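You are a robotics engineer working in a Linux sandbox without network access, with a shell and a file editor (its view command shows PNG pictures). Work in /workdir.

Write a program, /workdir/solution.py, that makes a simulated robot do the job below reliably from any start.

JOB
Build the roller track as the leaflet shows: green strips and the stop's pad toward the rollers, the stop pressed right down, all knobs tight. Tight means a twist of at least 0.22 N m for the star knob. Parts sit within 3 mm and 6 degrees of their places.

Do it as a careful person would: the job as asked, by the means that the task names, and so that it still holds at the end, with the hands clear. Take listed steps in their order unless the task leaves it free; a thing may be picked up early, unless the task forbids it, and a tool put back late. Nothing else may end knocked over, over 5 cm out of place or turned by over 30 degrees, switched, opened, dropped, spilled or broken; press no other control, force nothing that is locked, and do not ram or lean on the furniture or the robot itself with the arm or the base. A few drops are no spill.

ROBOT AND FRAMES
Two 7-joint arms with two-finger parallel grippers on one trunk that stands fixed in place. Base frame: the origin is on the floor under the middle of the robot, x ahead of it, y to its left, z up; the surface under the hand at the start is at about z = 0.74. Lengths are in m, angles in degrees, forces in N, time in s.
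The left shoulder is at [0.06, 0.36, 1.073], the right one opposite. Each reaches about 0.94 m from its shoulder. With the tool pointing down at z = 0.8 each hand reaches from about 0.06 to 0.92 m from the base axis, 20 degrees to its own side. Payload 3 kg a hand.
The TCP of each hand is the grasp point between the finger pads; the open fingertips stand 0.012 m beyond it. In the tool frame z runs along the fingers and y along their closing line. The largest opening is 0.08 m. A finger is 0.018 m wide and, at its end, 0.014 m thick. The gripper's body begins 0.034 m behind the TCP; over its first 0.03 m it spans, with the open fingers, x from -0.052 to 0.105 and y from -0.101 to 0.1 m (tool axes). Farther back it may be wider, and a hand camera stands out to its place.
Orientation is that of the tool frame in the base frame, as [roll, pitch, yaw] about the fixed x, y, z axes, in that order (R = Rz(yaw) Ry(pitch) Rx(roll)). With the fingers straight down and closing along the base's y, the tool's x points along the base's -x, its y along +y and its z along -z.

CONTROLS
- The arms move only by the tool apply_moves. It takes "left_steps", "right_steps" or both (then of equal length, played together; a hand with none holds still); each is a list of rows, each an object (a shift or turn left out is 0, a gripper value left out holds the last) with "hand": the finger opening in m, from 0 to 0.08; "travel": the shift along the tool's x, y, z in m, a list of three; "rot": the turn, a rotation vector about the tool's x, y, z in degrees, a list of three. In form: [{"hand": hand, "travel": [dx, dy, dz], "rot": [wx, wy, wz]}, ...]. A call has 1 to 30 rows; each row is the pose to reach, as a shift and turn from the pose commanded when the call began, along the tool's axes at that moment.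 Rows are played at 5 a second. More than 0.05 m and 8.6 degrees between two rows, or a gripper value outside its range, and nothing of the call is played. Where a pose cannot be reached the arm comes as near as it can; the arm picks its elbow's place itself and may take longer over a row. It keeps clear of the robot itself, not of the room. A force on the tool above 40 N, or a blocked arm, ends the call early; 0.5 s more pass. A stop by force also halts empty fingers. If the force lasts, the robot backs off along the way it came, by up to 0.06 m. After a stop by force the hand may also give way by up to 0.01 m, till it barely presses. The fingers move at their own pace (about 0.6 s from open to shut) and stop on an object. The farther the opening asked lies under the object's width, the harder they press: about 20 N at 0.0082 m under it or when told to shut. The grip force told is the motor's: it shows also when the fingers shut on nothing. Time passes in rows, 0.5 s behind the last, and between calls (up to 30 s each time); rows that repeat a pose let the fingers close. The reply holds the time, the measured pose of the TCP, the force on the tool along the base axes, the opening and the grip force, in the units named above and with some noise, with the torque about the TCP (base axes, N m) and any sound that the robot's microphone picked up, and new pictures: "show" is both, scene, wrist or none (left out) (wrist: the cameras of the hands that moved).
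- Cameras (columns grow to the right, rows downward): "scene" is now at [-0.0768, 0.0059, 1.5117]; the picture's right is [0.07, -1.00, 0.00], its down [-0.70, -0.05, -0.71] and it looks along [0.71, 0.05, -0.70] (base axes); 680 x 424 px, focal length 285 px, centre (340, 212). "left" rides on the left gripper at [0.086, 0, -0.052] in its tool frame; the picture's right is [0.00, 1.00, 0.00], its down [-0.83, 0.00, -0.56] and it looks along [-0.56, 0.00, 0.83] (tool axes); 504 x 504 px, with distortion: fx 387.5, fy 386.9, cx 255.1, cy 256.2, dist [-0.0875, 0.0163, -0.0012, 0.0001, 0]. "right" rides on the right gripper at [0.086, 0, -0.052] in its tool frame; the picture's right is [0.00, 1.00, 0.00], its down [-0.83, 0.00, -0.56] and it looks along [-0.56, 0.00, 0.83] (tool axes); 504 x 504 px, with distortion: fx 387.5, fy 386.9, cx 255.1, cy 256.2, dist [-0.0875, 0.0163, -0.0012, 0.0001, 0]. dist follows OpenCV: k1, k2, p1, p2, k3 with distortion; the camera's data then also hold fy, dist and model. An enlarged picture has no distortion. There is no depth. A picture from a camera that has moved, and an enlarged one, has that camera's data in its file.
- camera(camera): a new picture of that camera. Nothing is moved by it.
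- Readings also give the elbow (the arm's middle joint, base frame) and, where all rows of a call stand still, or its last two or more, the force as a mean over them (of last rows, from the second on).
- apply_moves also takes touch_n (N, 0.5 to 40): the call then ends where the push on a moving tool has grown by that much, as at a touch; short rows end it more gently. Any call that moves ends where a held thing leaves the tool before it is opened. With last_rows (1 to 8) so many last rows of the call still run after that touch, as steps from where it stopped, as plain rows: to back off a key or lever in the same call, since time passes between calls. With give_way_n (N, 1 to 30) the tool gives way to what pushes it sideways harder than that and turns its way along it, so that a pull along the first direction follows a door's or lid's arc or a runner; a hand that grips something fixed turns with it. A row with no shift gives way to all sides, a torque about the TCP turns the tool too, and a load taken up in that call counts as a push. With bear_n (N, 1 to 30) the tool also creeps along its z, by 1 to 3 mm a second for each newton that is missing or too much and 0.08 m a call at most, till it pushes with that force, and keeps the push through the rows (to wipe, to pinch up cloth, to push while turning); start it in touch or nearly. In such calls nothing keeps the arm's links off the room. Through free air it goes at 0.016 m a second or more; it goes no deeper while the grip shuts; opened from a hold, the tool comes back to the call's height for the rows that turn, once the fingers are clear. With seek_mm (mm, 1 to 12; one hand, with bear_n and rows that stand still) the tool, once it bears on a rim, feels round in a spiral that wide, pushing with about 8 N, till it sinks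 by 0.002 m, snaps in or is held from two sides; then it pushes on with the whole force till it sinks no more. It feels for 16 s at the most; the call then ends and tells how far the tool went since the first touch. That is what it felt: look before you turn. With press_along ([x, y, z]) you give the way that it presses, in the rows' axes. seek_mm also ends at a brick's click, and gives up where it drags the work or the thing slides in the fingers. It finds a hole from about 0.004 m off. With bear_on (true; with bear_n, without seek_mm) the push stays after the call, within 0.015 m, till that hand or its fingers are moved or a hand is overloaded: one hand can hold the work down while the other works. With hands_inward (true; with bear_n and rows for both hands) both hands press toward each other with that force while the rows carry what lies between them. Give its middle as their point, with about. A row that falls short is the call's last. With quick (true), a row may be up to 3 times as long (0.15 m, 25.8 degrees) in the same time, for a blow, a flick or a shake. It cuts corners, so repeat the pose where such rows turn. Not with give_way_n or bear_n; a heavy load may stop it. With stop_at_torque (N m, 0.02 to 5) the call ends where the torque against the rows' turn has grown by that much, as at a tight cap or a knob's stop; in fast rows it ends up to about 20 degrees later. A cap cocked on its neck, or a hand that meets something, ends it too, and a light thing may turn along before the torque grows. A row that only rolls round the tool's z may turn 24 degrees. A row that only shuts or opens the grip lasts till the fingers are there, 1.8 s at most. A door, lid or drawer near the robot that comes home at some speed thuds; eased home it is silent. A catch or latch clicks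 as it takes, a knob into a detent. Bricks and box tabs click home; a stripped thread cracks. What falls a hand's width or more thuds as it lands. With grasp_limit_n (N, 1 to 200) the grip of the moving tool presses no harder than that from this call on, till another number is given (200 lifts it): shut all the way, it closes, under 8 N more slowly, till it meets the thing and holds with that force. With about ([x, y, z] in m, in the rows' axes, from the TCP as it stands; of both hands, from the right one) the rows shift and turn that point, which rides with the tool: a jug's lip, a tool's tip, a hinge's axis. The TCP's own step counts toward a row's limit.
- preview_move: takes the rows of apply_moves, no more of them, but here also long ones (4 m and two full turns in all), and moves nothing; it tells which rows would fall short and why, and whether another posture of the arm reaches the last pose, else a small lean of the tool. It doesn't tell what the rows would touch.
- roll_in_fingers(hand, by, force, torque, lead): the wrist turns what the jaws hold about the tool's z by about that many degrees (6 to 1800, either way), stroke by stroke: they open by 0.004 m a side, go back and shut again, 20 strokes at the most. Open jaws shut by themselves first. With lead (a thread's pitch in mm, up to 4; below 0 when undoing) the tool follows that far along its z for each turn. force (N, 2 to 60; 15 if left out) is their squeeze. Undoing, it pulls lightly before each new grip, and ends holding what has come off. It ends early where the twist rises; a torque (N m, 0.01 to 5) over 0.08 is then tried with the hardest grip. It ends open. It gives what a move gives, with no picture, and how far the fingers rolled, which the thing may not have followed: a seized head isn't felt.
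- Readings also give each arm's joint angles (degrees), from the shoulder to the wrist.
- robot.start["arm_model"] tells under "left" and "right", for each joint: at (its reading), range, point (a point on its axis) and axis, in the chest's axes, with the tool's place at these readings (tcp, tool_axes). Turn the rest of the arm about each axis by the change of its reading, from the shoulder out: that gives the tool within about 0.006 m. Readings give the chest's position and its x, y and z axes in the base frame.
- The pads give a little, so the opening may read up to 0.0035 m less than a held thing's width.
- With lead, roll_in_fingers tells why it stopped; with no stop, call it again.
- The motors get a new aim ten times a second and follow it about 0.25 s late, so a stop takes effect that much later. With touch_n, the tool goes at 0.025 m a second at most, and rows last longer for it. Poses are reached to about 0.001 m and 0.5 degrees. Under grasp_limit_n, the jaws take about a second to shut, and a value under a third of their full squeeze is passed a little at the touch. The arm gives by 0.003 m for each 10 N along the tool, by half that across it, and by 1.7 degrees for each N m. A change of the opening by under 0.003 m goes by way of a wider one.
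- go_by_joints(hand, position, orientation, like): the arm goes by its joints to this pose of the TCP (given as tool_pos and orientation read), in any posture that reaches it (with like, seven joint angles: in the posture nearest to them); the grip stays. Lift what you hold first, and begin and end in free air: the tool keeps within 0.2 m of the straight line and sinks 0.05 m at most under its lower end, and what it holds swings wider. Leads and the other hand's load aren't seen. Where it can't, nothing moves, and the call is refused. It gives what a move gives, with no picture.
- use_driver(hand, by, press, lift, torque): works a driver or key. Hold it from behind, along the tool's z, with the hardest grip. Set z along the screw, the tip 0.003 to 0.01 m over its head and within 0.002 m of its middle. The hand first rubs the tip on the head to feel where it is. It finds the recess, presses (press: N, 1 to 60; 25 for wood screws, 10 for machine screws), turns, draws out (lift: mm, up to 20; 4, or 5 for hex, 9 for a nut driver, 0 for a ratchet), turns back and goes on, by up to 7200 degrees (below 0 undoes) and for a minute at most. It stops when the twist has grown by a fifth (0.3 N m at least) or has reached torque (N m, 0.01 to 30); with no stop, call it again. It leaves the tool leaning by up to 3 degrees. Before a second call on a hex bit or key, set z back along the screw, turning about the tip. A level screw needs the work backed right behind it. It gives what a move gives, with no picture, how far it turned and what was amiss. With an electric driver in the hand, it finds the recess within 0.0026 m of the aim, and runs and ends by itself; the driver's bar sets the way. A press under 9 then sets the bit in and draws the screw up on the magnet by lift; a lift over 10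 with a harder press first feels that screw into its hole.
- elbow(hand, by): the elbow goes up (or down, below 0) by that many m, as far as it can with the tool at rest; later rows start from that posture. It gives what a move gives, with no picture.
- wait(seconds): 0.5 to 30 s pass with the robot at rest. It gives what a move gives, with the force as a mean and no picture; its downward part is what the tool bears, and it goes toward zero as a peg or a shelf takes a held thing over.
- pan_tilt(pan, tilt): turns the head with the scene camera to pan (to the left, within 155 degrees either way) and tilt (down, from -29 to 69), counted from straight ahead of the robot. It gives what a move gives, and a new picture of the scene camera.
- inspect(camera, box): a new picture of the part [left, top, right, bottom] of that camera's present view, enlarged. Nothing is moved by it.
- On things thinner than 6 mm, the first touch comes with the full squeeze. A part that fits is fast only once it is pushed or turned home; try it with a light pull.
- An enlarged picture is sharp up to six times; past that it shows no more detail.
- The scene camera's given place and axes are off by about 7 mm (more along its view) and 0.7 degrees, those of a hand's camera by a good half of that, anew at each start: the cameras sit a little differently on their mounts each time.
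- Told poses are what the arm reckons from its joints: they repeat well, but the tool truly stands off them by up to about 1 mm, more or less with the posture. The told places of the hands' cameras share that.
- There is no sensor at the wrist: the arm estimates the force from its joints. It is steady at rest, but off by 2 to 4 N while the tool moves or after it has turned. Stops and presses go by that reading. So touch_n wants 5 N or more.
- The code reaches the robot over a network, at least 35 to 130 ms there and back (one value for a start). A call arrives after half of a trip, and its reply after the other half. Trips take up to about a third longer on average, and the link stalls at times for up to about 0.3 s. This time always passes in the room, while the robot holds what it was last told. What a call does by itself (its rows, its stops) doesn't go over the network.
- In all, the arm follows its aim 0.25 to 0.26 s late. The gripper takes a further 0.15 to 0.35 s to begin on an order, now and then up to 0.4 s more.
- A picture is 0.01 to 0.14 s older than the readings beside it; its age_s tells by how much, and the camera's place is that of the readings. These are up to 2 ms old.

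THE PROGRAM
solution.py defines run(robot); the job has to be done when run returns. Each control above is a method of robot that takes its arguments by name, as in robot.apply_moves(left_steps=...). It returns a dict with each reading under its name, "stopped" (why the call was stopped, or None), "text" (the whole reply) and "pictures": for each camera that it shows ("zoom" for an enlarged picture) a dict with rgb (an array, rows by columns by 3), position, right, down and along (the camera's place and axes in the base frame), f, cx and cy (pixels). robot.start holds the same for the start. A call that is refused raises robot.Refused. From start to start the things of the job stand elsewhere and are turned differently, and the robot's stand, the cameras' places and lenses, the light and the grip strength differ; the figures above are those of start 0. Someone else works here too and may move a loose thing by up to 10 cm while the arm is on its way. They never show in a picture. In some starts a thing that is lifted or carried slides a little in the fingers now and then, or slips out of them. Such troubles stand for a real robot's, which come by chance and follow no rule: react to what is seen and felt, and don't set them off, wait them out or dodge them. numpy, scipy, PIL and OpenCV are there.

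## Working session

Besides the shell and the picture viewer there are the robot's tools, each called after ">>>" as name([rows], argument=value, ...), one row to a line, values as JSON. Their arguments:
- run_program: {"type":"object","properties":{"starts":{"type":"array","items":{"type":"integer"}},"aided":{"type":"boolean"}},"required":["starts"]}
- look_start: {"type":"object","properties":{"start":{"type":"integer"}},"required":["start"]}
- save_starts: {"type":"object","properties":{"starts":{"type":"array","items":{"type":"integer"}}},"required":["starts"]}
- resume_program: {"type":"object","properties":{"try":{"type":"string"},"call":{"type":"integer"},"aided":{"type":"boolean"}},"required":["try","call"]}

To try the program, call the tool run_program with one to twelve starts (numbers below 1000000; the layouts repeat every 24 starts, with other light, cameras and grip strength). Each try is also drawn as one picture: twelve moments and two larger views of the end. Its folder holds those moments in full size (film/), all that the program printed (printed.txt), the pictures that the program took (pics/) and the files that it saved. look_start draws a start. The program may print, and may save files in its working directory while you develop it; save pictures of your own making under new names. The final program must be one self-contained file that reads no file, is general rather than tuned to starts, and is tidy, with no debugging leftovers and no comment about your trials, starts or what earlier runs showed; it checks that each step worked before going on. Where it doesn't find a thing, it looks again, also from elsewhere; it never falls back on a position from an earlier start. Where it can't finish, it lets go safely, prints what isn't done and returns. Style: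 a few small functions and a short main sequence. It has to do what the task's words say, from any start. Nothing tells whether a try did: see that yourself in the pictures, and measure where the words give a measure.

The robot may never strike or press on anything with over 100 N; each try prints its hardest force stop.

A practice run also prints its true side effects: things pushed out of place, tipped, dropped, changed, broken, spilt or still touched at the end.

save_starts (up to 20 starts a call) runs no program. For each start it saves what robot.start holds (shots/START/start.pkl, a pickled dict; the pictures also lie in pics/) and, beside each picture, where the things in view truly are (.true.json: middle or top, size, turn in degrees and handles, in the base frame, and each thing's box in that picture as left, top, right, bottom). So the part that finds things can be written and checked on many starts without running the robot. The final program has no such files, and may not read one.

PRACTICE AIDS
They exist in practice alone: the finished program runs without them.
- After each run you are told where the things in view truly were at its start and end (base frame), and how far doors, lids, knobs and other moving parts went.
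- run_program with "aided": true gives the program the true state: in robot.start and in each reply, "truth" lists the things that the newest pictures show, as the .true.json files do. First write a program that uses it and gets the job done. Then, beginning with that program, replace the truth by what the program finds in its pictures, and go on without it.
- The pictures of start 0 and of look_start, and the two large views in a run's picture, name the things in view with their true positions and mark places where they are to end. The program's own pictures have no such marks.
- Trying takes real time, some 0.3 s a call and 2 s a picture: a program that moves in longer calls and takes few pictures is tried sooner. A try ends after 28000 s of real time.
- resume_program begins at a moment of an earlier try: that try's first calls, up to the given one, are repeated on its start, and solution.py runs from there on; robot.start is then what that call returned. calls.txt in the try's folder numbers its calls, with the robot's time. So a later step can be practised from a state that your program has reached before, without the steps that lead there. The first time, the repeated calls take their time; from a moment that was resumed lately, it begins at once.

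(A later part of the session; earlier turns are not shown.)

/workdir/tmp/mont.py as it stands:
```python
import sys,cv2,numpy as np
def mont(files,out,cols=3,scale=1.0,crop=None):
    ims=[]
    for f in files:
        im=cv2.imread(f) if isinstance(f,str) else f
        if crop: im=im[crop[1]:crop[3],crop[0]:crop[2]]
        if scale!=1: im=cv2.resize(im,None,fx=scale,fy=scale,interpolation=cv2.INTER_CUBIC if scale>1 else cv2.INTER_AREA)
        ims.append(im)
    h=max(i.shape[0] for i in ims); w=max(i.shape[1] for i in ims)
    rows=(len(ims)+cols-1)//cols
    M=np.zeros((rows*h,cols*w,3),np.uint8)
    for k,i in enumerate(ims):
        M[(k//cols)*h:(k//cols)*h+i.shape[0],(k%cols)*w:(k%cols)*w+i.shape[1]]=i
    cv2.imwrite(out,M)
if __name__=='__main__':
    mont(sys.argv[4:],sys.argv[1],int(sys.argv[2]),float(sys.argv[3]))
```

```bash
cd /workdir && dev/lb 023_start3 356 910 x | cut -c1-130; dev/lg 023_start3 '/#35[2-9] |#46[6-9] |#47[0-2] /' 200
```

```text
  see_knob 0356_l KNOB (10,) d [-0.1 -0.2 0.3] at [78.9 111.8 77.3] [0.1 0.1 -1.6] q 0.54
STEP 16 tighten_knob left call 356 04:20:55
  see_knob 0357_l KNOB (10,) d [-0.2 -0.2 2.2] at [78.8 111.8 77.2] [0.1 0.1 -1.5] q 0.55
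  see_knob 0366_l KNOB (10,) d [-0.3 -0.2 -0.8] at [78.7 111.8 76.4] [0.2 0 11.6] q 0.45
  see_knob 0377_l KNOB (10,) d [-0.1 -0.3 0.2] at [78.9 111.7 76.5] [0.1 0 23.1] q 0.36
  see_knob 0386_l KNOB (10,) d [-0.1 -0.5 -0.6] at [78.9 111.5 75.9] [0 0.1 33.8] q 0.49
  see_knob 0399_l KNOB (10,) d [-0.3 -0.4 -0.5] at [78.7 111.6 75.4] [0.1 0.1 2.3] q 0.52
  see_knob 0408_l KNOB (10,) d [-0.2 -0.4 -0.3] at [78.8 111.6 75.2] [0.2 0.1 17.4] q 0.46
  see_knob 0413_l KNOB (10,) d [-0.2 -0.3 0] at [78.8 111.7 75.1] [0.1 0.2 -15] q 0.48
  see_knob 0430_l KNOB (10,) d [-0.2 -0.5 -0.4] at [78.8 111.5 74.7] [0.3 0.1 8.5] q 0.41
  see_knob 0433_l KNOB (10,) d [-0.3 -0.2 -0.6] at [78.7 111.8 74.2] [0.1 0 4.8] q 0.50
  see_knob 0444_l KNOB (10,) d [-0.1 -0.3 -0.2] at [78.9 111.7 74] [0.1 0.1 16.8] q 0.37
  see_knob 0457_l KNOB (10,) d [0 -0.1 0.2] at [79 111.9 74.2] [0.2 -0.1 45.1] q 0.51
  see_knob 0460_l KNOB (10,) d [-0.3 -0.1 -0.7] at [78.7 111.9 73.5] [0.1 -0.1 20.5] q 0.42
  see_knob 0463_l KNOB (10,) d [0 -0.1 0.5] at [79 111.9 74] [0.1 0.1 -5.2] q 0.29
  see_knob 0466_l KNOB (10,) d [-0.1 -0.3 -0.5] at [78.9 111.7 73.5] [0 0 -24] q 0.34
  see_knob 0469_l KNOB (10,) d [-0.2 -0.3 -0.3] at [78.8 111.7 73.2] [0.1 0 -24.8] q 0.31
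 #470 l 830.5 [79.1 120.4 110.9] 6.3 34.9 F [1.8 3 4.6] w 43.7 0 stopped in row 2 (left hand): the force on the tool passed its li
TROUBLE 470 stopped in row 2 (left hand): the force on the tool passed its limit at 40 N (the readings are from after the sto
  see_knob 0474_l KNOB (10,) d [-0.1 -0.1 -1.3] at [78.9 111.9 73.7] [-0.1 0 -24.5] q 0.51
  see_knob 0491_l KNOB (10,) d [0 -0.3 0.2] at [79 111.7 73.8] [0.1 0.1 -47.1] q 0.42
  see_knob 0498_l KNOB (10,) d [0 -0.3 -0.3] at [79 111.7 73.5] [0.1 0.1 -36.4] q 0.44
  see_knob 0503_l KNOB (10,) d [-0.2 -0.3 -0.1] at [78.8 111.7 73.4] [0 0 -25.6] q 0.47
  see_knob 0508_l KNOB (10,) d [-0.1 -0.3 0] at [78.9 111.7 73.4] [0.2 0 -15.5] q 0.53
  see_knob 0525_l KNOB (10,) d [-0.1 0 -1] at [78.9 112 72.3] [0 0 13] q 0.33
  see_knob 0534_l KNOB (10,) d [-0.1 -0.2 0.8] at [78.9 111.8 73.1] [-0.2 0 -22.7] q 0.41
  see_knob 0541_l KNOB (10,) d [-0.2 -0.3 -0.3] at [78.8 111.7 72.8] [0 0 22.9] q 0.45
  see_knob 0550_l KNOB (10,) d [-0.2 -0.3 -0.3] at [78.8 111.7 72.4] [0 0.1 34.6] q 0.50
  see_knob 0559_l KNOB (10,) d [0 -0.2 -0.4] at [79 111.8 72] [0.2 0 45.2] q 0.50
  see_knob 0566_l KNOB (10,) d [-0.3 0 -0.3] at [78.7 112 71.6] [0 -0.1 25.4] q 0.46
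  see_knob 0569_l KNOB (10,) d [-0.2 -0.2 -0.4] at [78.8 111.8 71.2] [0.1 0.1 -1.1] q 0.53
  see_knob 0572_l KNOB (10,) d [-0.2 -0.2 -0.3] at [78.8 111.8 70.9] [0.1 0 30.8] q 0.36
  see_knob 0575_l KNOB (10,) d [-0.3 -0.3 0.1] at [78.7 111.7 71] [0.1 0 6.9] q 0.46
  see_knob 0578_l KNOB (10,) d [-0.2 -0.3 -0.3] at [78.8 111.7 70.7] [0.1 0 4.9] q 0.47
  m 0580_l KNOB (6,) d [0 0.6 0.5] at [79 112.6 70.5] [-0.1 0 4.5] q 0.54 F[-0.6 -0.8 0.2]0.55
STEP 17 pass_knob right call 580 04:32:22
 seen 0584_r knob [26.5 -346.8 0]-17:0.64 [-100.6 -512.2 -0.1]14:0.63 [28.2 -494.8 0]-16:0.60 [17.7 -352.7 -0.2]-30:0.36 [9.4
 seen 0586_r knob [-99.6 -511.6 0]10:0.70 [-109.2 -513.4 -0.4]14:0.22 [-103.5 -520.7 -0.5]0:0.16 [-90.2 -510.8 -0.1]-1:0.12
  take 0589_r KNOB (14,) d [0.2 -0.3 0.7] at [-99.4 -511.9 0.7] [0 0 10.5] q 0.50
  m 0592_r KNOB (6,) d [-0.4 1 0.5] at [-166.9 1.1 27.7] [0 -0.1 11] q 0.48 F[0 0 0]0.00
  m 0595_r KNOB (6,) d [-0.4 -0.2 0.2] at [-165.9 -0.3 7.9] [0.1 -0.2 10.7] q 0.44 F[0 0 0]0.00
  m 0597_r KNOB (6,) d [-0.2 -0.2 -0.1] at [-166 -0.5 -0.3] [0 0 10.8] q 0.40 F[0 0 0]0.00
STEP 18 start_knob left call 599 04:33:06
 seen 0603_l knob [-165.7 0.2 -0.9]10:0.52
  take 0606_l KNOB (14,) d [0 -0.8 0.5] at [-165.8 -0.6 -0.4] [0 -0.1 10.8] q 0.51
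  m 0609_l KNOB (14,) d [0.2 3 -1.1] at [-78.1 114.9 101.7] [-0.1 -0.1 -9.5] q 0.15 F[1.4 -2.5 -0.5]0.43
TROUBLE 609 the knob isn't seen where it should be
 seen 0616_l knob [-78 152.5 0.1]-1:0.20 [-78.5 158.5 -0.3]-15:0.19 [-76 136.9 -0.1]-15:0.18 [-40.4 122.4 -0.3]-29:0.17 [-14.
 seen 0618_l knob [-164.8 3.6 0.1]14:0.65 [-27 14.3 0.4]15:0.18 [-26.9 -13 0.5]15:0.17 [-27.9 76 0.3]-15:0.14 [-26.9 73.2 0.1
 seen 0620_l knob [-164.5 1 -0.8]12:0.53 [-171.4 6.7 -0.5]28:0.12
  take 0623_l KNOB (14,) d [0 0 0] at [-164.5 1 -0.8] [0 0 12.1] q 0.00
TROUBLE 623 the knob has moved
 seen 0628_l knob [-182.9 67.9 0]15:0.47 [-76.7 136.9 -0.1]-15:0.24 [-182.4 71.5 0.5]-15:0.19 [-50.6 121.8 -0.3]-29:0.19 [-78
 seen 0630_l knob [-185.2 58.9 -1.1]12:0.63 [-192.5 66.3 -0.6]16:0.14
  take 0633_l KNOB (14,) d [0.6 -0.7 0.6] at [-184.6 58.2 -0.6] [0 0 11.8] q 0.48
  m 0636_l KNOB (30,) d [-0.7 3 -1] at [-80.1 114.5 103.4] [0.1 0.3 -8.6] q 0.17 F[1.2 -0.9 0.6]0.34
TROUBLE 636 the knob isn't seen where it should be
 seen 0643_l knob [-183.3 61.7 0.2]14:0.67 [-180.8 70 0.2]15:0.54 [-73.6 118.3 0]15:0.20 [-74.3 106.9 0.1]1:0.18 [-77.7 136.5
 seen 0645_l knob [-183.3 60.4 -0.9]12:0.59 [-190.3 66.1 -0.3]28:0.12
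  take 0648_l KNOB (14,) d [0.2 -0.3 0.1] at [-183 60.1 -0.8] [0 0 12.4] q 0.48
  m 0651_l KNOB (14,) d [-0.8 2.2 -0.4] at [-79.7 114.1 103.6] [-0.2 -0.3 -7.6] q 0.47 F[1 -1.1 1]0.31
  m 0654_l KNOB (6,) d [0 -0.3 -0.3] at [-79.4 111.2 83] [0 0.1 -7.5] q 0.45 F[1.2 -1 1.1]0.53
  m 0657_l KNOB (6,) d [-0.2 -0.2 0] at [-78.4 111.4 84] [0.1 -0.4 -7.9] q 0.46 F[1.2 -0.9 0.9]0.38
  m 0660_l KNOB (6,) d [-0.1 -0.2 -0.1] at [-78.6 111.9 82.7] [-0.2 -0.1 -7.5] q 0.49 F[1.3 -0.9 0.9]0.38
  m 0663_l KNOB (6,) d [0.2 0.1 0.1] at [-79.6 112 83.5] [0.2 0.4 -7.9] q 0.47 F[1.2 -0.8 1.1]0.49
  m 0665_l KNOB (30,) d [-0.1 -0.2 -0.1] at [-79.8 111.8 76.2] [-0.1 0 -7.9] q 0.45 F[1.2 -0.8 1]0.37
  see_knob 0668_l KNOB (10,) d [0.3 -0.9 -0.2] at [-78.7 111.1 76.8] [0.1 -0.1 -6.5] q 0.49
STEP 19 tighten_knob left call 668 04:35:23
  see_knob 0669_l KNOB (10,) d [-0.3 -0.1 -0.7] at [-79.3 111.9 74.3] [-0.1 -0.1 3.2] q 0.11
TROUBLE 669 the knob isn't on its stud
  see_knob 0673_l KNOB (10,) d [-0.3 0 -0.2] at [-79.3 112 74.8] [-0.1 -0.2 2.7] q 0.13
TROUBLE 673 the knob isn't on its stud
  see_knob 0677_l KNOB (10,) d [0.2 -0.6 1.7] at [-78.8 111.4 76.7] [0 -0.1 -6.7] q 0.49
  see_knob 0680_l KNOB (10,) d [0.2 -0.8 0] at [-78.8 111.2 76.8] [0.1 -0.2 -27.2] q 0.47
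  see_knob 0683_l KNOB (10,) d [0.1 -0.8 0.1] at [-78.9 111.2 76.9] [0.1 -0.2 -42.1] q 0.49
  see_knob 0686_l KNOB (10,) d [0.3 -0.6 -0.4] at [-78.7 111.4 76.5] [0.1 -0.1 -50.3] q 0.43
  see_knob 0689_l KNOB (10,) d [0.3 -0.7 0.1] at [-78.7 111.3 76.6] [0.2 -0.2 -68.5] q 0.52
  see_knob 0692_l KNOB (10,) d [0.2 -0.7 -0.1] at [-78.8 111.3 76.5] [0.1 -0.2 -63] q 0.44
  see_knob 0695_l KNOB (10,) d [0.1 -0.9 -0.3] at [-78.9 111.1 76.2] [0.1 -0.1 -56.8] q 0.42
  see_knob 0698_l KNOB (10,) d [0.2 -0.8 -0.2] at [-78.8 111.2 76] [0 -0.2 -16.1] q 0.48
  see_knob 0701_l KNOB (10,) d [0.1 -0.8 -0.1] at [-78.9 111.2 75.9] [0 -0.2 -5] q 0.49
  see_knob 0704_l KNOB (10,) d [0.2 -0.7 -0.4] at [-78.8 111.3 75.4] [0 -0.1 4.6] q 0.47
  see_knob 0707_l KNOB (10,) d [0.1 -0.7 -0.2] at [-78.9 111.3 75.2] [-0.1 -0.2 15.6] q 0.43
  see_knob 0710_l KNOB (10,) d [0.2 -0.6 -0.1] at [-78.8 111.4 75.1] [0.1 -0.1 -6.3] q 0.55
  see_knob 0713_l KNOB (10,) d [0.2 -0.7 0.1] at [-78.8 111.3 75.2] [-0.1 -0.3 -33.6] q 0.46
  see_knob 0716_l KNOB (10,) d [-0.1 -0.6 -0.1] at [-79.1 111.4 75.1] [0 -0.2 -53.9] q 0.48
  see_knob 0719_l KNOB (10,) d [0.1 -0.7 -0.3] at [-78.9 111.3 74.8] [0 -0.1 -15.4] q 0.48
  see_knob 0722_l KNOB (10,) d [0.1 -0.7 -0.1] at [-78.9 111.3 74.8] [0 -0.1 -25.7] q 0.49
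  see_knob 0725_l KNOB (10,) d [0 -0.8 0.1] at [-79 111.2 74.8] [0.1 -0.2 -32.9] q 0.46
  see_knob 0728_l KNOB (10,) d [0.1 -0.8 0] at [-78.9 111.2 74.8] [0 -0.1 -29.9] q 0.47
  m 0730_l KNOB (14,) d [0 -1 2.8] at [-79 111 72.8] [0.3 -0.1 -30.4] q 0.62 F[0.8 -0.5 0.4]0.44
TROUBLE 730 the knob doesn't sit right
  see_knob 0734_l KNOB (10,) d [0.3 -0.6 -0.3] at [-78.7 111.4 74.7] [0.1 -0.2 -32.7] q 0.44
  see_knob 0737_l KNOB (10,) d [0.2 -0.6 -0.2] at [-78.8 111.4 74.6] [0.1 -0.2 -31.2] q 0.52
  see_knob 0742_l KNOB (10,) d [0.1 -0.6 -0.2] at [-78.9 111.4 74.4] [0.2 -0.3 -39.9] q 0.50
  see_knob 0745_l KNOB (10,) d [0.2 -0.7 -0.6] at [-78.8 111.3 73.8] [0.2 -0.2 -52.4] q 0.49
  see_knob 0748_l KNOB (10,) d [0.3 -1 0.1] at [-78.7 111 73.9] [0.3 0 -74.8] q 0.48
  see_knob 0751_l KNOB (10,) d [0 -0.8 -0.2] at [-79 111.2 73.7] [0.2 -0.2 -5.9] q 0.50
  see_knob 0754_l KNOB (10,) d [0.1 -0.8 -0.2] at [-78.9 111.2 73.4] [0.1 -0.1 -6.8] q 0.47
  see_knob 0757_l KNOB (10,) d [0.1 -0.9 -0.4] at [-78.9 111.1 73] [0.1 -0.1 -11.9] q 0.53
  see_knob 0760_l KNOB (10,) d [0.5 -1 -0.2] at [-78.5 111 72.9] [0.1 -0.1 -23] q 0.47
  see_knob 0763_l KNOB (10,) d [0.3 -0.8 0.1] at [-78.7 111.2 73] [0.1 -0.1 -14.8] q 0.50
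  see_knob 0766_l KNOB (10,) d [0.3 -0.6 -0.1] at [-78.7 111.4 72.8] [0.2 0 -38.2] q 0.53
  see_knob 0769_l KNOB (10,) d [0.3 -0.8 0.1] at [-78.7 111.2 72.9] [0.2 0 -60] q 0.48
  see_knob 0772_l KNOB (10,) d [0.4 -0.9 -0.3] at [-78.6 111.1 72.6] [0.2 -0.1 -86.3] q 0.50
  see_knob 0775_l KNOB (10,) d [0.2 -0.7 0.2] at [-78.8 111.3 72.8] [0.3 0.2 -106.6] q 0.41
  see_knob 0778_l KNOB (10,) d [0.3 -0.6 -0.1] at [-78.7 111.4 72.6] [0.3 0.1 -116.4] q 0.39
  see_knob 0781_l KNOB (10,) d [-0.1 -0.9 0] at [-79.1 111.1 72.6] [0.2 0.1 -110.5] q 0.42
  see_knob 0784_l KNOB (10,) d [0.2 -0.7 0] at [-78.8 111.3 72.7] [0.2 0.1 -105.4] q 0.44
  see_knob 0787_l KNOB (10,) d [0.2 -0.7 0.1] at [-78.8 111.3 72.8] [0.4 0 -102.6] q 0.43
  m 0789_l KNOB (6,) d [-0.1 -0.1 0.7] at [-79.1 111.9 70.7] [0.3 0.1 -103.1] q 0.55 F[0.9 -1.3 0.7]0.29
STEP 20 start_knob right call 789 04:40:29
 seen 0793_r knob [26.5 -346.5 0]-17:0.63 [28.2 -494.5 0]-16:0.61 [17.9 -352.4 -0.1]-30:0.37 [19.7 -491.3 -0.2]-29:0.27 [-29.
 seen 0795_r knob [25.7 -346.7 0.5]-21:0.70 [18.3 -353 -0.2]-19:0.23 [32.3 -340.5 0.3]-17:0.17 [17.4 -344.1 -0.5]-1:0.13
  take 0798_r KNOB (14,) d [0.1 -0.5 0.4] at [25.8 -347.2 1] [0 0 -20.9] q 0.42
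  m 0801_r KNOB (6,) d [-1.6 0.3 0.1] at [-80.1 -112 103.3] [0.2 -0.1 118.4] q 0.37 F[0.7 -1 0.6]0.48
  m 0804_r KNOB (6,) d [0.5 0.3 0.2] at [-79 -111.6 83.6] [-0.5 -0.5 118.8] q 0.36 F[0.3 -1.2 0]0.52
  m 0806_r KNOB (6,) d [-0.8 -0.5 -0.6] at [-79.6 -111.8 77.6] [0.2 -0.1 118.8] q 0.37 F[0.7 -0.8 0.3]0.49
  see_knob 0809_r KNOB (10,) d [0 -0.6 0.3] at [-79 -112.6 77.3] [0 -0.1 0.8] q 0.42
STEP 21 tighten_knob right call 809 04:41:18
  see_knob 0810_r KNOB (10,) d [0 -0.5 2.2] at [-79 -112.5 77.2] [0 -0.1 0.9] q 0.41
  see_knob 0813_r KNOB (10,) d [-0.1 -0.8 0.1] at [-79.1 -112.8 77.3] [0.1 -0.1 -2.2] q 0.45
  see_knob 0820_r KNOB (10,) d [0.2 -0.6 -1.3] at [-78.8 -112.6 76] [0.1 0 -20.9] q 0.41
  see_knob 0825_r KNOB (10,) d [0 -0.4 -0.1] at [-79 -112.4 75.9] [0.2 0 60.7] q 0.47
  see_knob 0832_r KNOB (10,) d [0 -0.7 -1.2] at [-79 -112.7 74.8] [0.1 0 51.6] q 0.48
  see_knob 0835_r KNOB (10,) d [-0.1 -0.7 -0.3] at [-79.1 -112.7 74.4] [0.1 -0.2 31.4] q 0.46
  see_knob 0842_r KNOB (10,) d [-0.1 -0.8 -1.1] at [-79.1 -112.8 73.4] [0.1 -0.1 0.7] q 0.47
  see_knob 0845_r KNOB (10,) d [-0.1 -0.9 0.1] at [-79.1 -112.9 73.4] [0 0 63.6] q 0.44
  see_knob 0852_r KNOB (10,) d [0.1 -0.5 -1.4] at [-78.9 -112.5 72] [0.1 -0.1 55.9] q 0.49
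  see_knob 0855_r KNOB (10,) d [-0.1 -0.6 0.1] at [-79.1 -112.6 72.1] [0 -0.1 44.8] q 0.52
  see_knob 0858_r KNOB (10,) d [-0.3 -0.6 -0.3] at [-79.3 -112.6 71.8] [0 -0.2 20.3] q 0.48
  see_knob 0861_r KNOB (10,) d [-0.2 -0.6 -0.1] at [-79.2 -112.6 71.7] [0.2 -0.1 -4.3] q 0.46
  see_knob 0864_r KNOB (10,) d [-0.2 -0.5 0] at [-79.2 -112.5 71.7] [0.1 -0.2 -27.9] q 0.47
  see_knob 0867_r KNOB (10,) d [-0.2 -0.7 -0.2] at [-79.2 -112.7 71.6] [0.1 0 -54.5] q 0.52
  see_knob 0870_r KNOB (10,) d [0 -0.8 -0.1] at [-79 -112.8 71.5] [0.1 0 -75.7] q 0.51
  see_knob 0873_r KNOB (10,) d [-0.2 -0.6 -0.1] at [-79.2 -112.6 71.4] [0.3 -0.1 -103.4] q 0.53
  see_knob 0876_r KNOB (10,) d [0.1 -0.7 0.2] at [-78.9 -112.7 71.6] [0.2 0.2 -128.2] q 0.56
  see_knob 0879_r KNOB (10,) d [-0.3 -0.8 -0.4] at [-79.3 -112.8 71.1] [0.3 0 -151.9] q 0.51
  see_knob 0882_r KNOB (10,) d [-0.1 -0.4 0] at [-79.1 -112.4 71.2] [0.3 -0.1 -117.6] q 0.49
  see_knob 0885_r KNOB (10,) d [0.1 -0.8 0.1] at [-78.9 -112.8 71.3] [0 0.1 -138.8] q 0.46
  see_knob 0888_r KNOB (10,) d [-0.3 -0.5 -0.5] at [-79.3 -112.5 70.8] [0.3 0 -166.2] q 0.51
  see_knob 0891_r KNOB (10,) d [0 -0.7 0.2] at [-79 -112.7 71] [-0.1 -0.3 170.3] q 0.60
  see_knob 0894_r KNOB (10,) d [0.1 -0.6 -0.1] at [-78.9 -112.6 70.9] [-0.3 0 146.7] q 0.49
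  see_knob 0898_r KNOB (10,) d [0 -0.5 -1] at [-79 -112.5 74] [0 0 24.3] q 0.21
TROUBLE 898 the knob isn't on its stud
  see_knob 0902_r KNOB (10,) d [-0.1 -0.5 -0.9] at [-79.1 -112.5 74.1] [0 0.1 24.1] q 0.16
TROUBLE 902 the knob isn't on its stud
  see_knob 0906_r KNOB (10,) d [-0.1 -0.5 -1.1] at [-79.1 -112.5 73.9] [-0.1 0.1 24.1] q 0.19
TROUBLE 906 the knob isn't on its stud
END 910 04:46:38
 #352 l 560.7 [79.5 110.9 96.3] yaw 6.2 lean 34.4 F [-2.2 2.0 5.1] w 32.7 21.7 q [17 72 -2 49 -22 29 -140] 
 #354 l 563.2 [79.4 109.9 96.2] yaw -39.6 lean 34.3 F [-2.9 0.3 7.0] w 32.3 21.7 q [-1 77 33 47 -20 32 -206] 
 #355 l 566.5 [79.2 111.8 85.6] yaw 5.6 lean 34.9 F [0.3 -0.9 0.0] w 44.5 0.2 q [17 73 -2 48 -24 28 -139] 
 #358 l 569.4 [78.9 110.0 85.8] yaw -40.3 lean 35.0 F [2.6 -4.5 0.9] w 33.4 22.0 q [-2 78 34 47 -22 30 -206] 
 #359 l 572.2 [79.5 114.8 89.4] yaw 6.5 lean 35.0 F [0.2 0.1 0.7] w 44.5 0.0 q [16 72 -1 49 -25 28 -138] 
 #467 l 827.0 [79.2 110.5 89.2] yaw -19.1 lean 35.4 F [8.3 -13.6 0.3] w 32.3 21.7 q [2 74 24 52 -35 24 -169] 
 #468 l 829.2 [79.3 117.4 88.4] yaw 6.2 lean 34.5 F [1.5 -4.1 -2.4] w 45.2 2.7 q [12 73 8 48 -37 31 -134] 
 #470 l 830.5 [79.1 120.4 110.9] yaw 6.3 lean 34.9 F [1.8 3.0 4.6] w 43.7 0.0 q [12 69 8 52 -37 31 -134] stopped in row 2 (left hand): the force on the tool passed its limit at 40 N (the readings are 
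 #471 l 832.6 [79.2 120.5 110.7] yaw 6.3 lean 34.8 F [-0.1 1.2 -0.7] w 54.0 0.0 q [12 69 8 52 -37 31 -134] 
 #472 l 834.2 [78.2 117.5 166.0] yaw 6.3 lean 34.3 F [0.1 1.3 -0.4] w 54.0 0.1 q [11 63 10 55 -36 35 -136] 
```

```bash
cd /workdir && grep -E '#(35[4-9]|36[0-9]|37[0-2]|67[6-9]|68[0-8]|81[0-9]|82[0-4]|7[78][0-9]) ' runs/023_start3/log.txt | sed -E 's/ +/ /g; s/yaw |lean //g' | cut -c1-160; sed -n '355p;359p' runs/023_start3/calls.txt | cut -c1-700
```

```text
 #354 l 563.2 [79.4 109.9 96.2] -39.6 34.3 F [-2.9 0.3 7.0] M [0.06 -0.10 0.25] w 32.3 21.7 q [-1 77 33 47 -20 32 -206] 
 #355 l 566.5 [79.2 111.8 85.6] 5.6 34.9 F [0.3 -0.9 0.0] M [0.13 0.00 0.28] w 44.5 0.2 q [17 73 -2 48 -24 28 -139] 
 #358 l 569.4 [78.9 110.0 85.8] -40.3 35.0 F [2.6 -4.5 0.9] M [0.05 -0.09 0.01] w 33.4 22.0 q [-2 78 34 47 -22 30 -206] 
 #359 l 572.2 [79.5 114.8 89.4] 6.5 35.0 F [0.2 0.1 0.7] M [-0.02 -0.03 -0.06] w 44.5 0.0 q [16 72 -1 49 -25 28 -138] 
 #360 l 574.7 [78.6 110.4 89.0] -40.4 34.8 F [2.6 -6.2 1.1] M [-0.06 -0.05 -0.04] w 33.1 21.3 q [-3 78 35 48 -23 30 -206] 
 #361 l 577.5 [79.6 116.3 88.8] 6.6 34.8 F [0.4 0.2 -0.5] M [-0.13 0.20 0.10] w 44.1 0.1 q [16 72 0 49 -27 29 -137] 
 #362 l 580.0 [79.1 110.2 88.7] -39.9 34.9 F [6.8 -9.5 0.3] M [0.02 -0.15 -0.02] w 32.3 21.8 q [-3 79 36 47 -24 30 -205] 
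 #363 l 582.7 [79.4 116.4 89.3] 6.5 34.8 F [-1.3 -1.8 -0.3] M [0.01 -0.36 -0.24] w 44.8 1.7 q [15 72 1 49 -28 29 -137] 
 #364 l 585.6 [78.2 110.7 89.5] -39.8 34.6 F [1.0 -3.3 0.4] M [0.00 0.25 0.23] w 33.1 21.8 q [-3 78 36 48 -25 30 -204] TWIST 
 #365 l 588.1 [79.1 111.9 89.4] 6.0 35.2 F [-0.3 -1.5 1.1] M [0.10 0.10 0.21] w 44.1 0.1 q [15 72 2 49 -30 29 -136] 
 #367 l 590.8 [78.8 109.8 89.2] -40.4 35.1 F [2.9 -5.8 -1.6] M [0.15 0.01 0.04] w 31.9 22.3 q [-4 79 37 47 -26 30 -205] 
 #368 l 593.7 [79.3 114.5 88.7] 6.3 34.7 F [-0.1 -0.7 -2.0] M [0.02 0.13 -0.03] w 44.1 0.0 q [15 73 3 48 -30 30 -136] 
 #369 l 597.3 [78.9 110.1 88.8] -40.2 34.9 F [4.0 -7.0 0.1] M [0.19 -0.14 -0.08] w 33.4 22.3 q [-4 79 38 47 -27 30 -204] 
 #370 l 600.2 [79.6 116.3 89.1] 6.4 35.0 F [0.7 1.0 0.3] M [-0.03 0.04 0.09] w 44.5 0.0 q [14 72 3 49 -31 29 -136] 
 #371 l 602.6 [78.4 110.2 89.6] -39.9 34.8 F [3.6 -11.8 -0.3] M [0.22 -0.18 -0.13] w 33.1 22.1 q [-4 79 38 48 -27 31 -204] 
 #372 l 605.5 [80.3 117.3 89.0] 6.4 34.9 F [1.4 -3.2 -1.1] M [0.13 -0.17 -0.03] w 44.8 1.7 q [14 72 4 49 -32 30 -136] 
 #676 l 1235.1 [-79.0 112.0 88.9] 130.0 0.3 F [0.7 0.7 -0.8] M [-0.05 -0.08 -0.10] w 44.1 0.1 q [29 50 -13 81 12 51 -37] 
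 #678 l 1237.5 [-79.8 110.8 88.7] 110.3 0.1 F [-2.3 0.6 1.4] M [-0.11 0.01 0.15] w 33.4 21.7 q [26 49 -9 81 9 50 -55] TWIST 
 #679 l 1239.2 [-78.6 112.5 89.2] 130.1 0.1 F [-1.2 0.1 -0.3] M [0.02 0.05 0.25] w 44.5 0.0 q [28 50 -12 81 12 51 -37] 
 #681 l 1243.4 [-79.9 110.9 88.9] 54.2 0.1 F [0.1 -1.1 1.6] M [0.22 0.02 0.21] w 32.7 22.2 q [18 49 2 81 -2 50 -106] TWIST 
 #682 l 1246.6 [-78.9 112.4 88.6] 130.0 0.2 F [0.5 0.3 0.9] M [-0.16 0.00 -0.22] w 43.7 0.1 q [27 50 -11 80 10 51 -36] 
 #684 l 1248.7 [-79.5 111.0 89.2] 119.0 0.1 F [-0.5 -0.8 0.4] M [0.01 0.26 0.12] w 33.1 21.8 q [27 49 -10 81 10 51 -47] TWIST 
 #685 l 1250.2 [-79.4 112.2 88.6] 130.0 0.2 F [-1.1 1.3 0.3] M [-0.23 0.01 -0.07] w 44.1 0.0 q [28 50 -12 81 12 51 -37] 
 #687 l 1252.7 [-80.0 111.1 88.8] 110.4 0.2 F [0.2 -1.4 0.1] M [0.20 0.08 0.20] w 33.4 22.2 q [25 49 -8 81 8 51 -54] TWIST 
 #688 l 1254.5 [-78.8 112.4 88.8] 130.0 0.2 F [0.1 -1.2 -0.7] M [0.26 -0.09 0.12] w 43.7 0.0 q [27 50 -11 80 11 51 -36] 
 #770 l 1425.6 [-79.8 111.4 88.7] 104.7 0.6 F [-5.6 -1.0 1.4] M [-0.05 0.01 0.15] w 32.7 21.7 q [12 50 9 80 -9 52 -52] 
 #771 l 1428.2 [-77.4 113.2 89.3] 129.9 0.2 F [0.4 0.2 0.9] M [0.00 0.10 -0.15] w 43.7 0.1 q [15 49 5 81 -5 50 -29] 
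 #773 l 1434.2 [-79.5 110.3 89.1] 104.7 0.1 F [-8.4 -4.9 1.5] M [0.20 -0.01 0.15] w 33.4 21.7 q [12 49 9 81 -9 51 -51] 
 #774 l 1436.7 [-76.8 114.8 89.2] 130.3 0.4 F [-0.8 0.6 0.2] M [-0.03 0.10 -0.01] w 44.5 0.1 q [15 49 5 81 -5 50 -28] 
 #776 l 1440.8 [-79.9 110.8 88.7] 105.1 0.2 F [-8.7 -6.6 2.8] M [0.23 -0.31 -0.06] w 31.9 22.0 q [12 49 10 81 -9 51 -51] 
 #777 l 1443.3 [-76.8 115.5 89.2] 130.4 0.1 F [-3.7 -2.5 0.7] M [0.09 -0.21 -0.01] w 44.5 1.4 q [15 49 5 80 -5 51 -28] 
 #779 l 1447.3 [-79.7 110.4 89.1] 105.2 0.1 F [-8.8 -7.4 1.4] M [0.07 0.26 0.04] w 32.7 21.7 q [12 49 10 81 -10 51 -51] 
 #780 l 1449.8 [-76.5 115.9 89.5] 129.7 0.2 F [-3.0 -0.6 -0.6] M [-0.14 0.08 -0.09] w 44.8 2.7 q [14 49 5 80 -5 51 -29] 
 #782 l 1454.2 [-79.6 110.5 89.4] 104.7 0.1 F [-10.7 -10.0 2.3] M [-0.07 0.33 0.20] w 31.9 21.3 q [11 49 10 81 -10 51 -51] 
 #783 l 1456.5 [-76.3 117.0 89.4] 129.9 0.3 F [-5.9 -2.5 2.0] M [-0.23 0.10 0.03] w 45.2 3.0 q [14 49 6 80 -5 51 -29] 
 #785 l 1460.6 [-80.1 112.7 88.8] 104.9 0.6 F [-13.9 -9.9 2.6] M [0.44 0.30 0.03] w 31.9 22.1 q [11 50 10 80 -10 52 -51] 
 #786 l 1463.0 [-76.2 116.9 88.7] 130.0 0.6 F [-7.8 -1.9 1.9] M [0.11 -0.04 -0.22] w 45.6 3.7 q [14 49 6 81 -6 50 -28] 
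 #788 l 1464.3 [-73.3 119.1 118.9] 130.0 1.0 F [-0.4 -1.7 -0.4] M [0.23 0.01 -0.01] w 44.1 0.2 q [14 46 6 81 -6 52 -28] 
 #811 r 1504.5 [-80.2 -112.1 88.0] -13.5 0.3 F [-0.4 0.9 -1.5] M [-0.04 -0.10 0.26] w 33.4 21.7 q [15 51 8 78 -7 52 -142] TWIST 
 #812 r 1506.0 [-79.1 -111.8 89.1] -10.5 0.3 F [0.2 0.3 -2.1] M [-0.16 0.13 0.23] w 43.7 0.1 q [15 51 8 78 -8 52 -144] 
 #814 r 1510.8 [-77.2 -111.7 88.6] -130.3 0.5 F [4.5 4.9 1.0] M [-0.14 -0.58 -0.07] w 33.4 22.4 q [30 51 -13 78 13 52 -35] 
 #815 r 1515.7 [-80.9 -112.0 89.7] -9.8 0.4 F [0.7 -0.4 1.1] M [0.25 -0.07 -0.05] w 43.3 0.1 q [13 50 10 79 -9 52 -145] 
 #816 r 1520.4 [-76.4 -110.8 89.2] -130.2 0.9 F [14.1 8.2 -2.8] M [-0.44 -0.23 0.09] w 31.9 21.4 q [29 51 -12 78 12 51 -35] 
 #817 r 1525.2 [-84.3 -113.7 89.0] -9.5 0.7 F [-1.0 0.6 1.1] M [0.04 -0.11 0.05] w 44.1 0.0 q [13 50 10 79 -11 52 -144] 
 #818 r 1529.9 [-79.2 -113.6 89.6] -129.7 1.0 F [12.6 5.8 -1.1] M [-0.34 -0.28 -0.15] w 31.9 22.4 q [28 50 -10 79 11 51 -36] 
 #819 r 1534.6 [-83.6 -112.5 88.7] -9.8 0.2 F [1.0 1.0 -0.6] M [-0.24 0.10 0.01] w 44.1 0.1 q [12 50 11 80 -11 52 -144] 
 #821 r 1539.8 [-77.1 -111.1 89.9] -130.1 0.7 F [21.3 9.0 -1.5] M [-0.17 -0.22 -0.01] w 31.9 22.0 q [28 51 -10 78 11 51 -34] 
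 #822 r 1544.7 [-84.9 -112.8 87.6] -9.8 0.8 F [-0.4 0.0 -0.2] M [0.15 0.20 -0.23] w 44.1 0.1 q [12 50 12 79 -11 52 -143] 
 #823 r 1546.5 [-84.7 -110.7 87.7] -14.6 0.8 F [1.1 -0.2 -0.2] M [-0.04 -0.21 0.08] w 33.1 22.1 q [13 50 11 79 -10 52 -139] TWIST 
 #824 r 1547.9 [-79.1 -112.4 89.3] -10.0 0.3 F [1.3 0.4 -0.6] M [-0.15 -0.05 0.12] w 44.1 0.1 q [12 51 12 78 -11 52 -143] 
355 566.5 s apply_moves
359 572.2 s apply_moves
```

```bash
cd /workdir/runs/023_start3 && python3 ../../tmp/mont.py ../../tmp/a.png 4 0.55 o_0609_l.jpg o_0620_l.jpg o_0623_l.jpg o_0636_l.jpg o_0669_l.jpg o_0787_l.jpg o_0789_l.jpg o_0469_l.jpg
```

```text
(no output)
```

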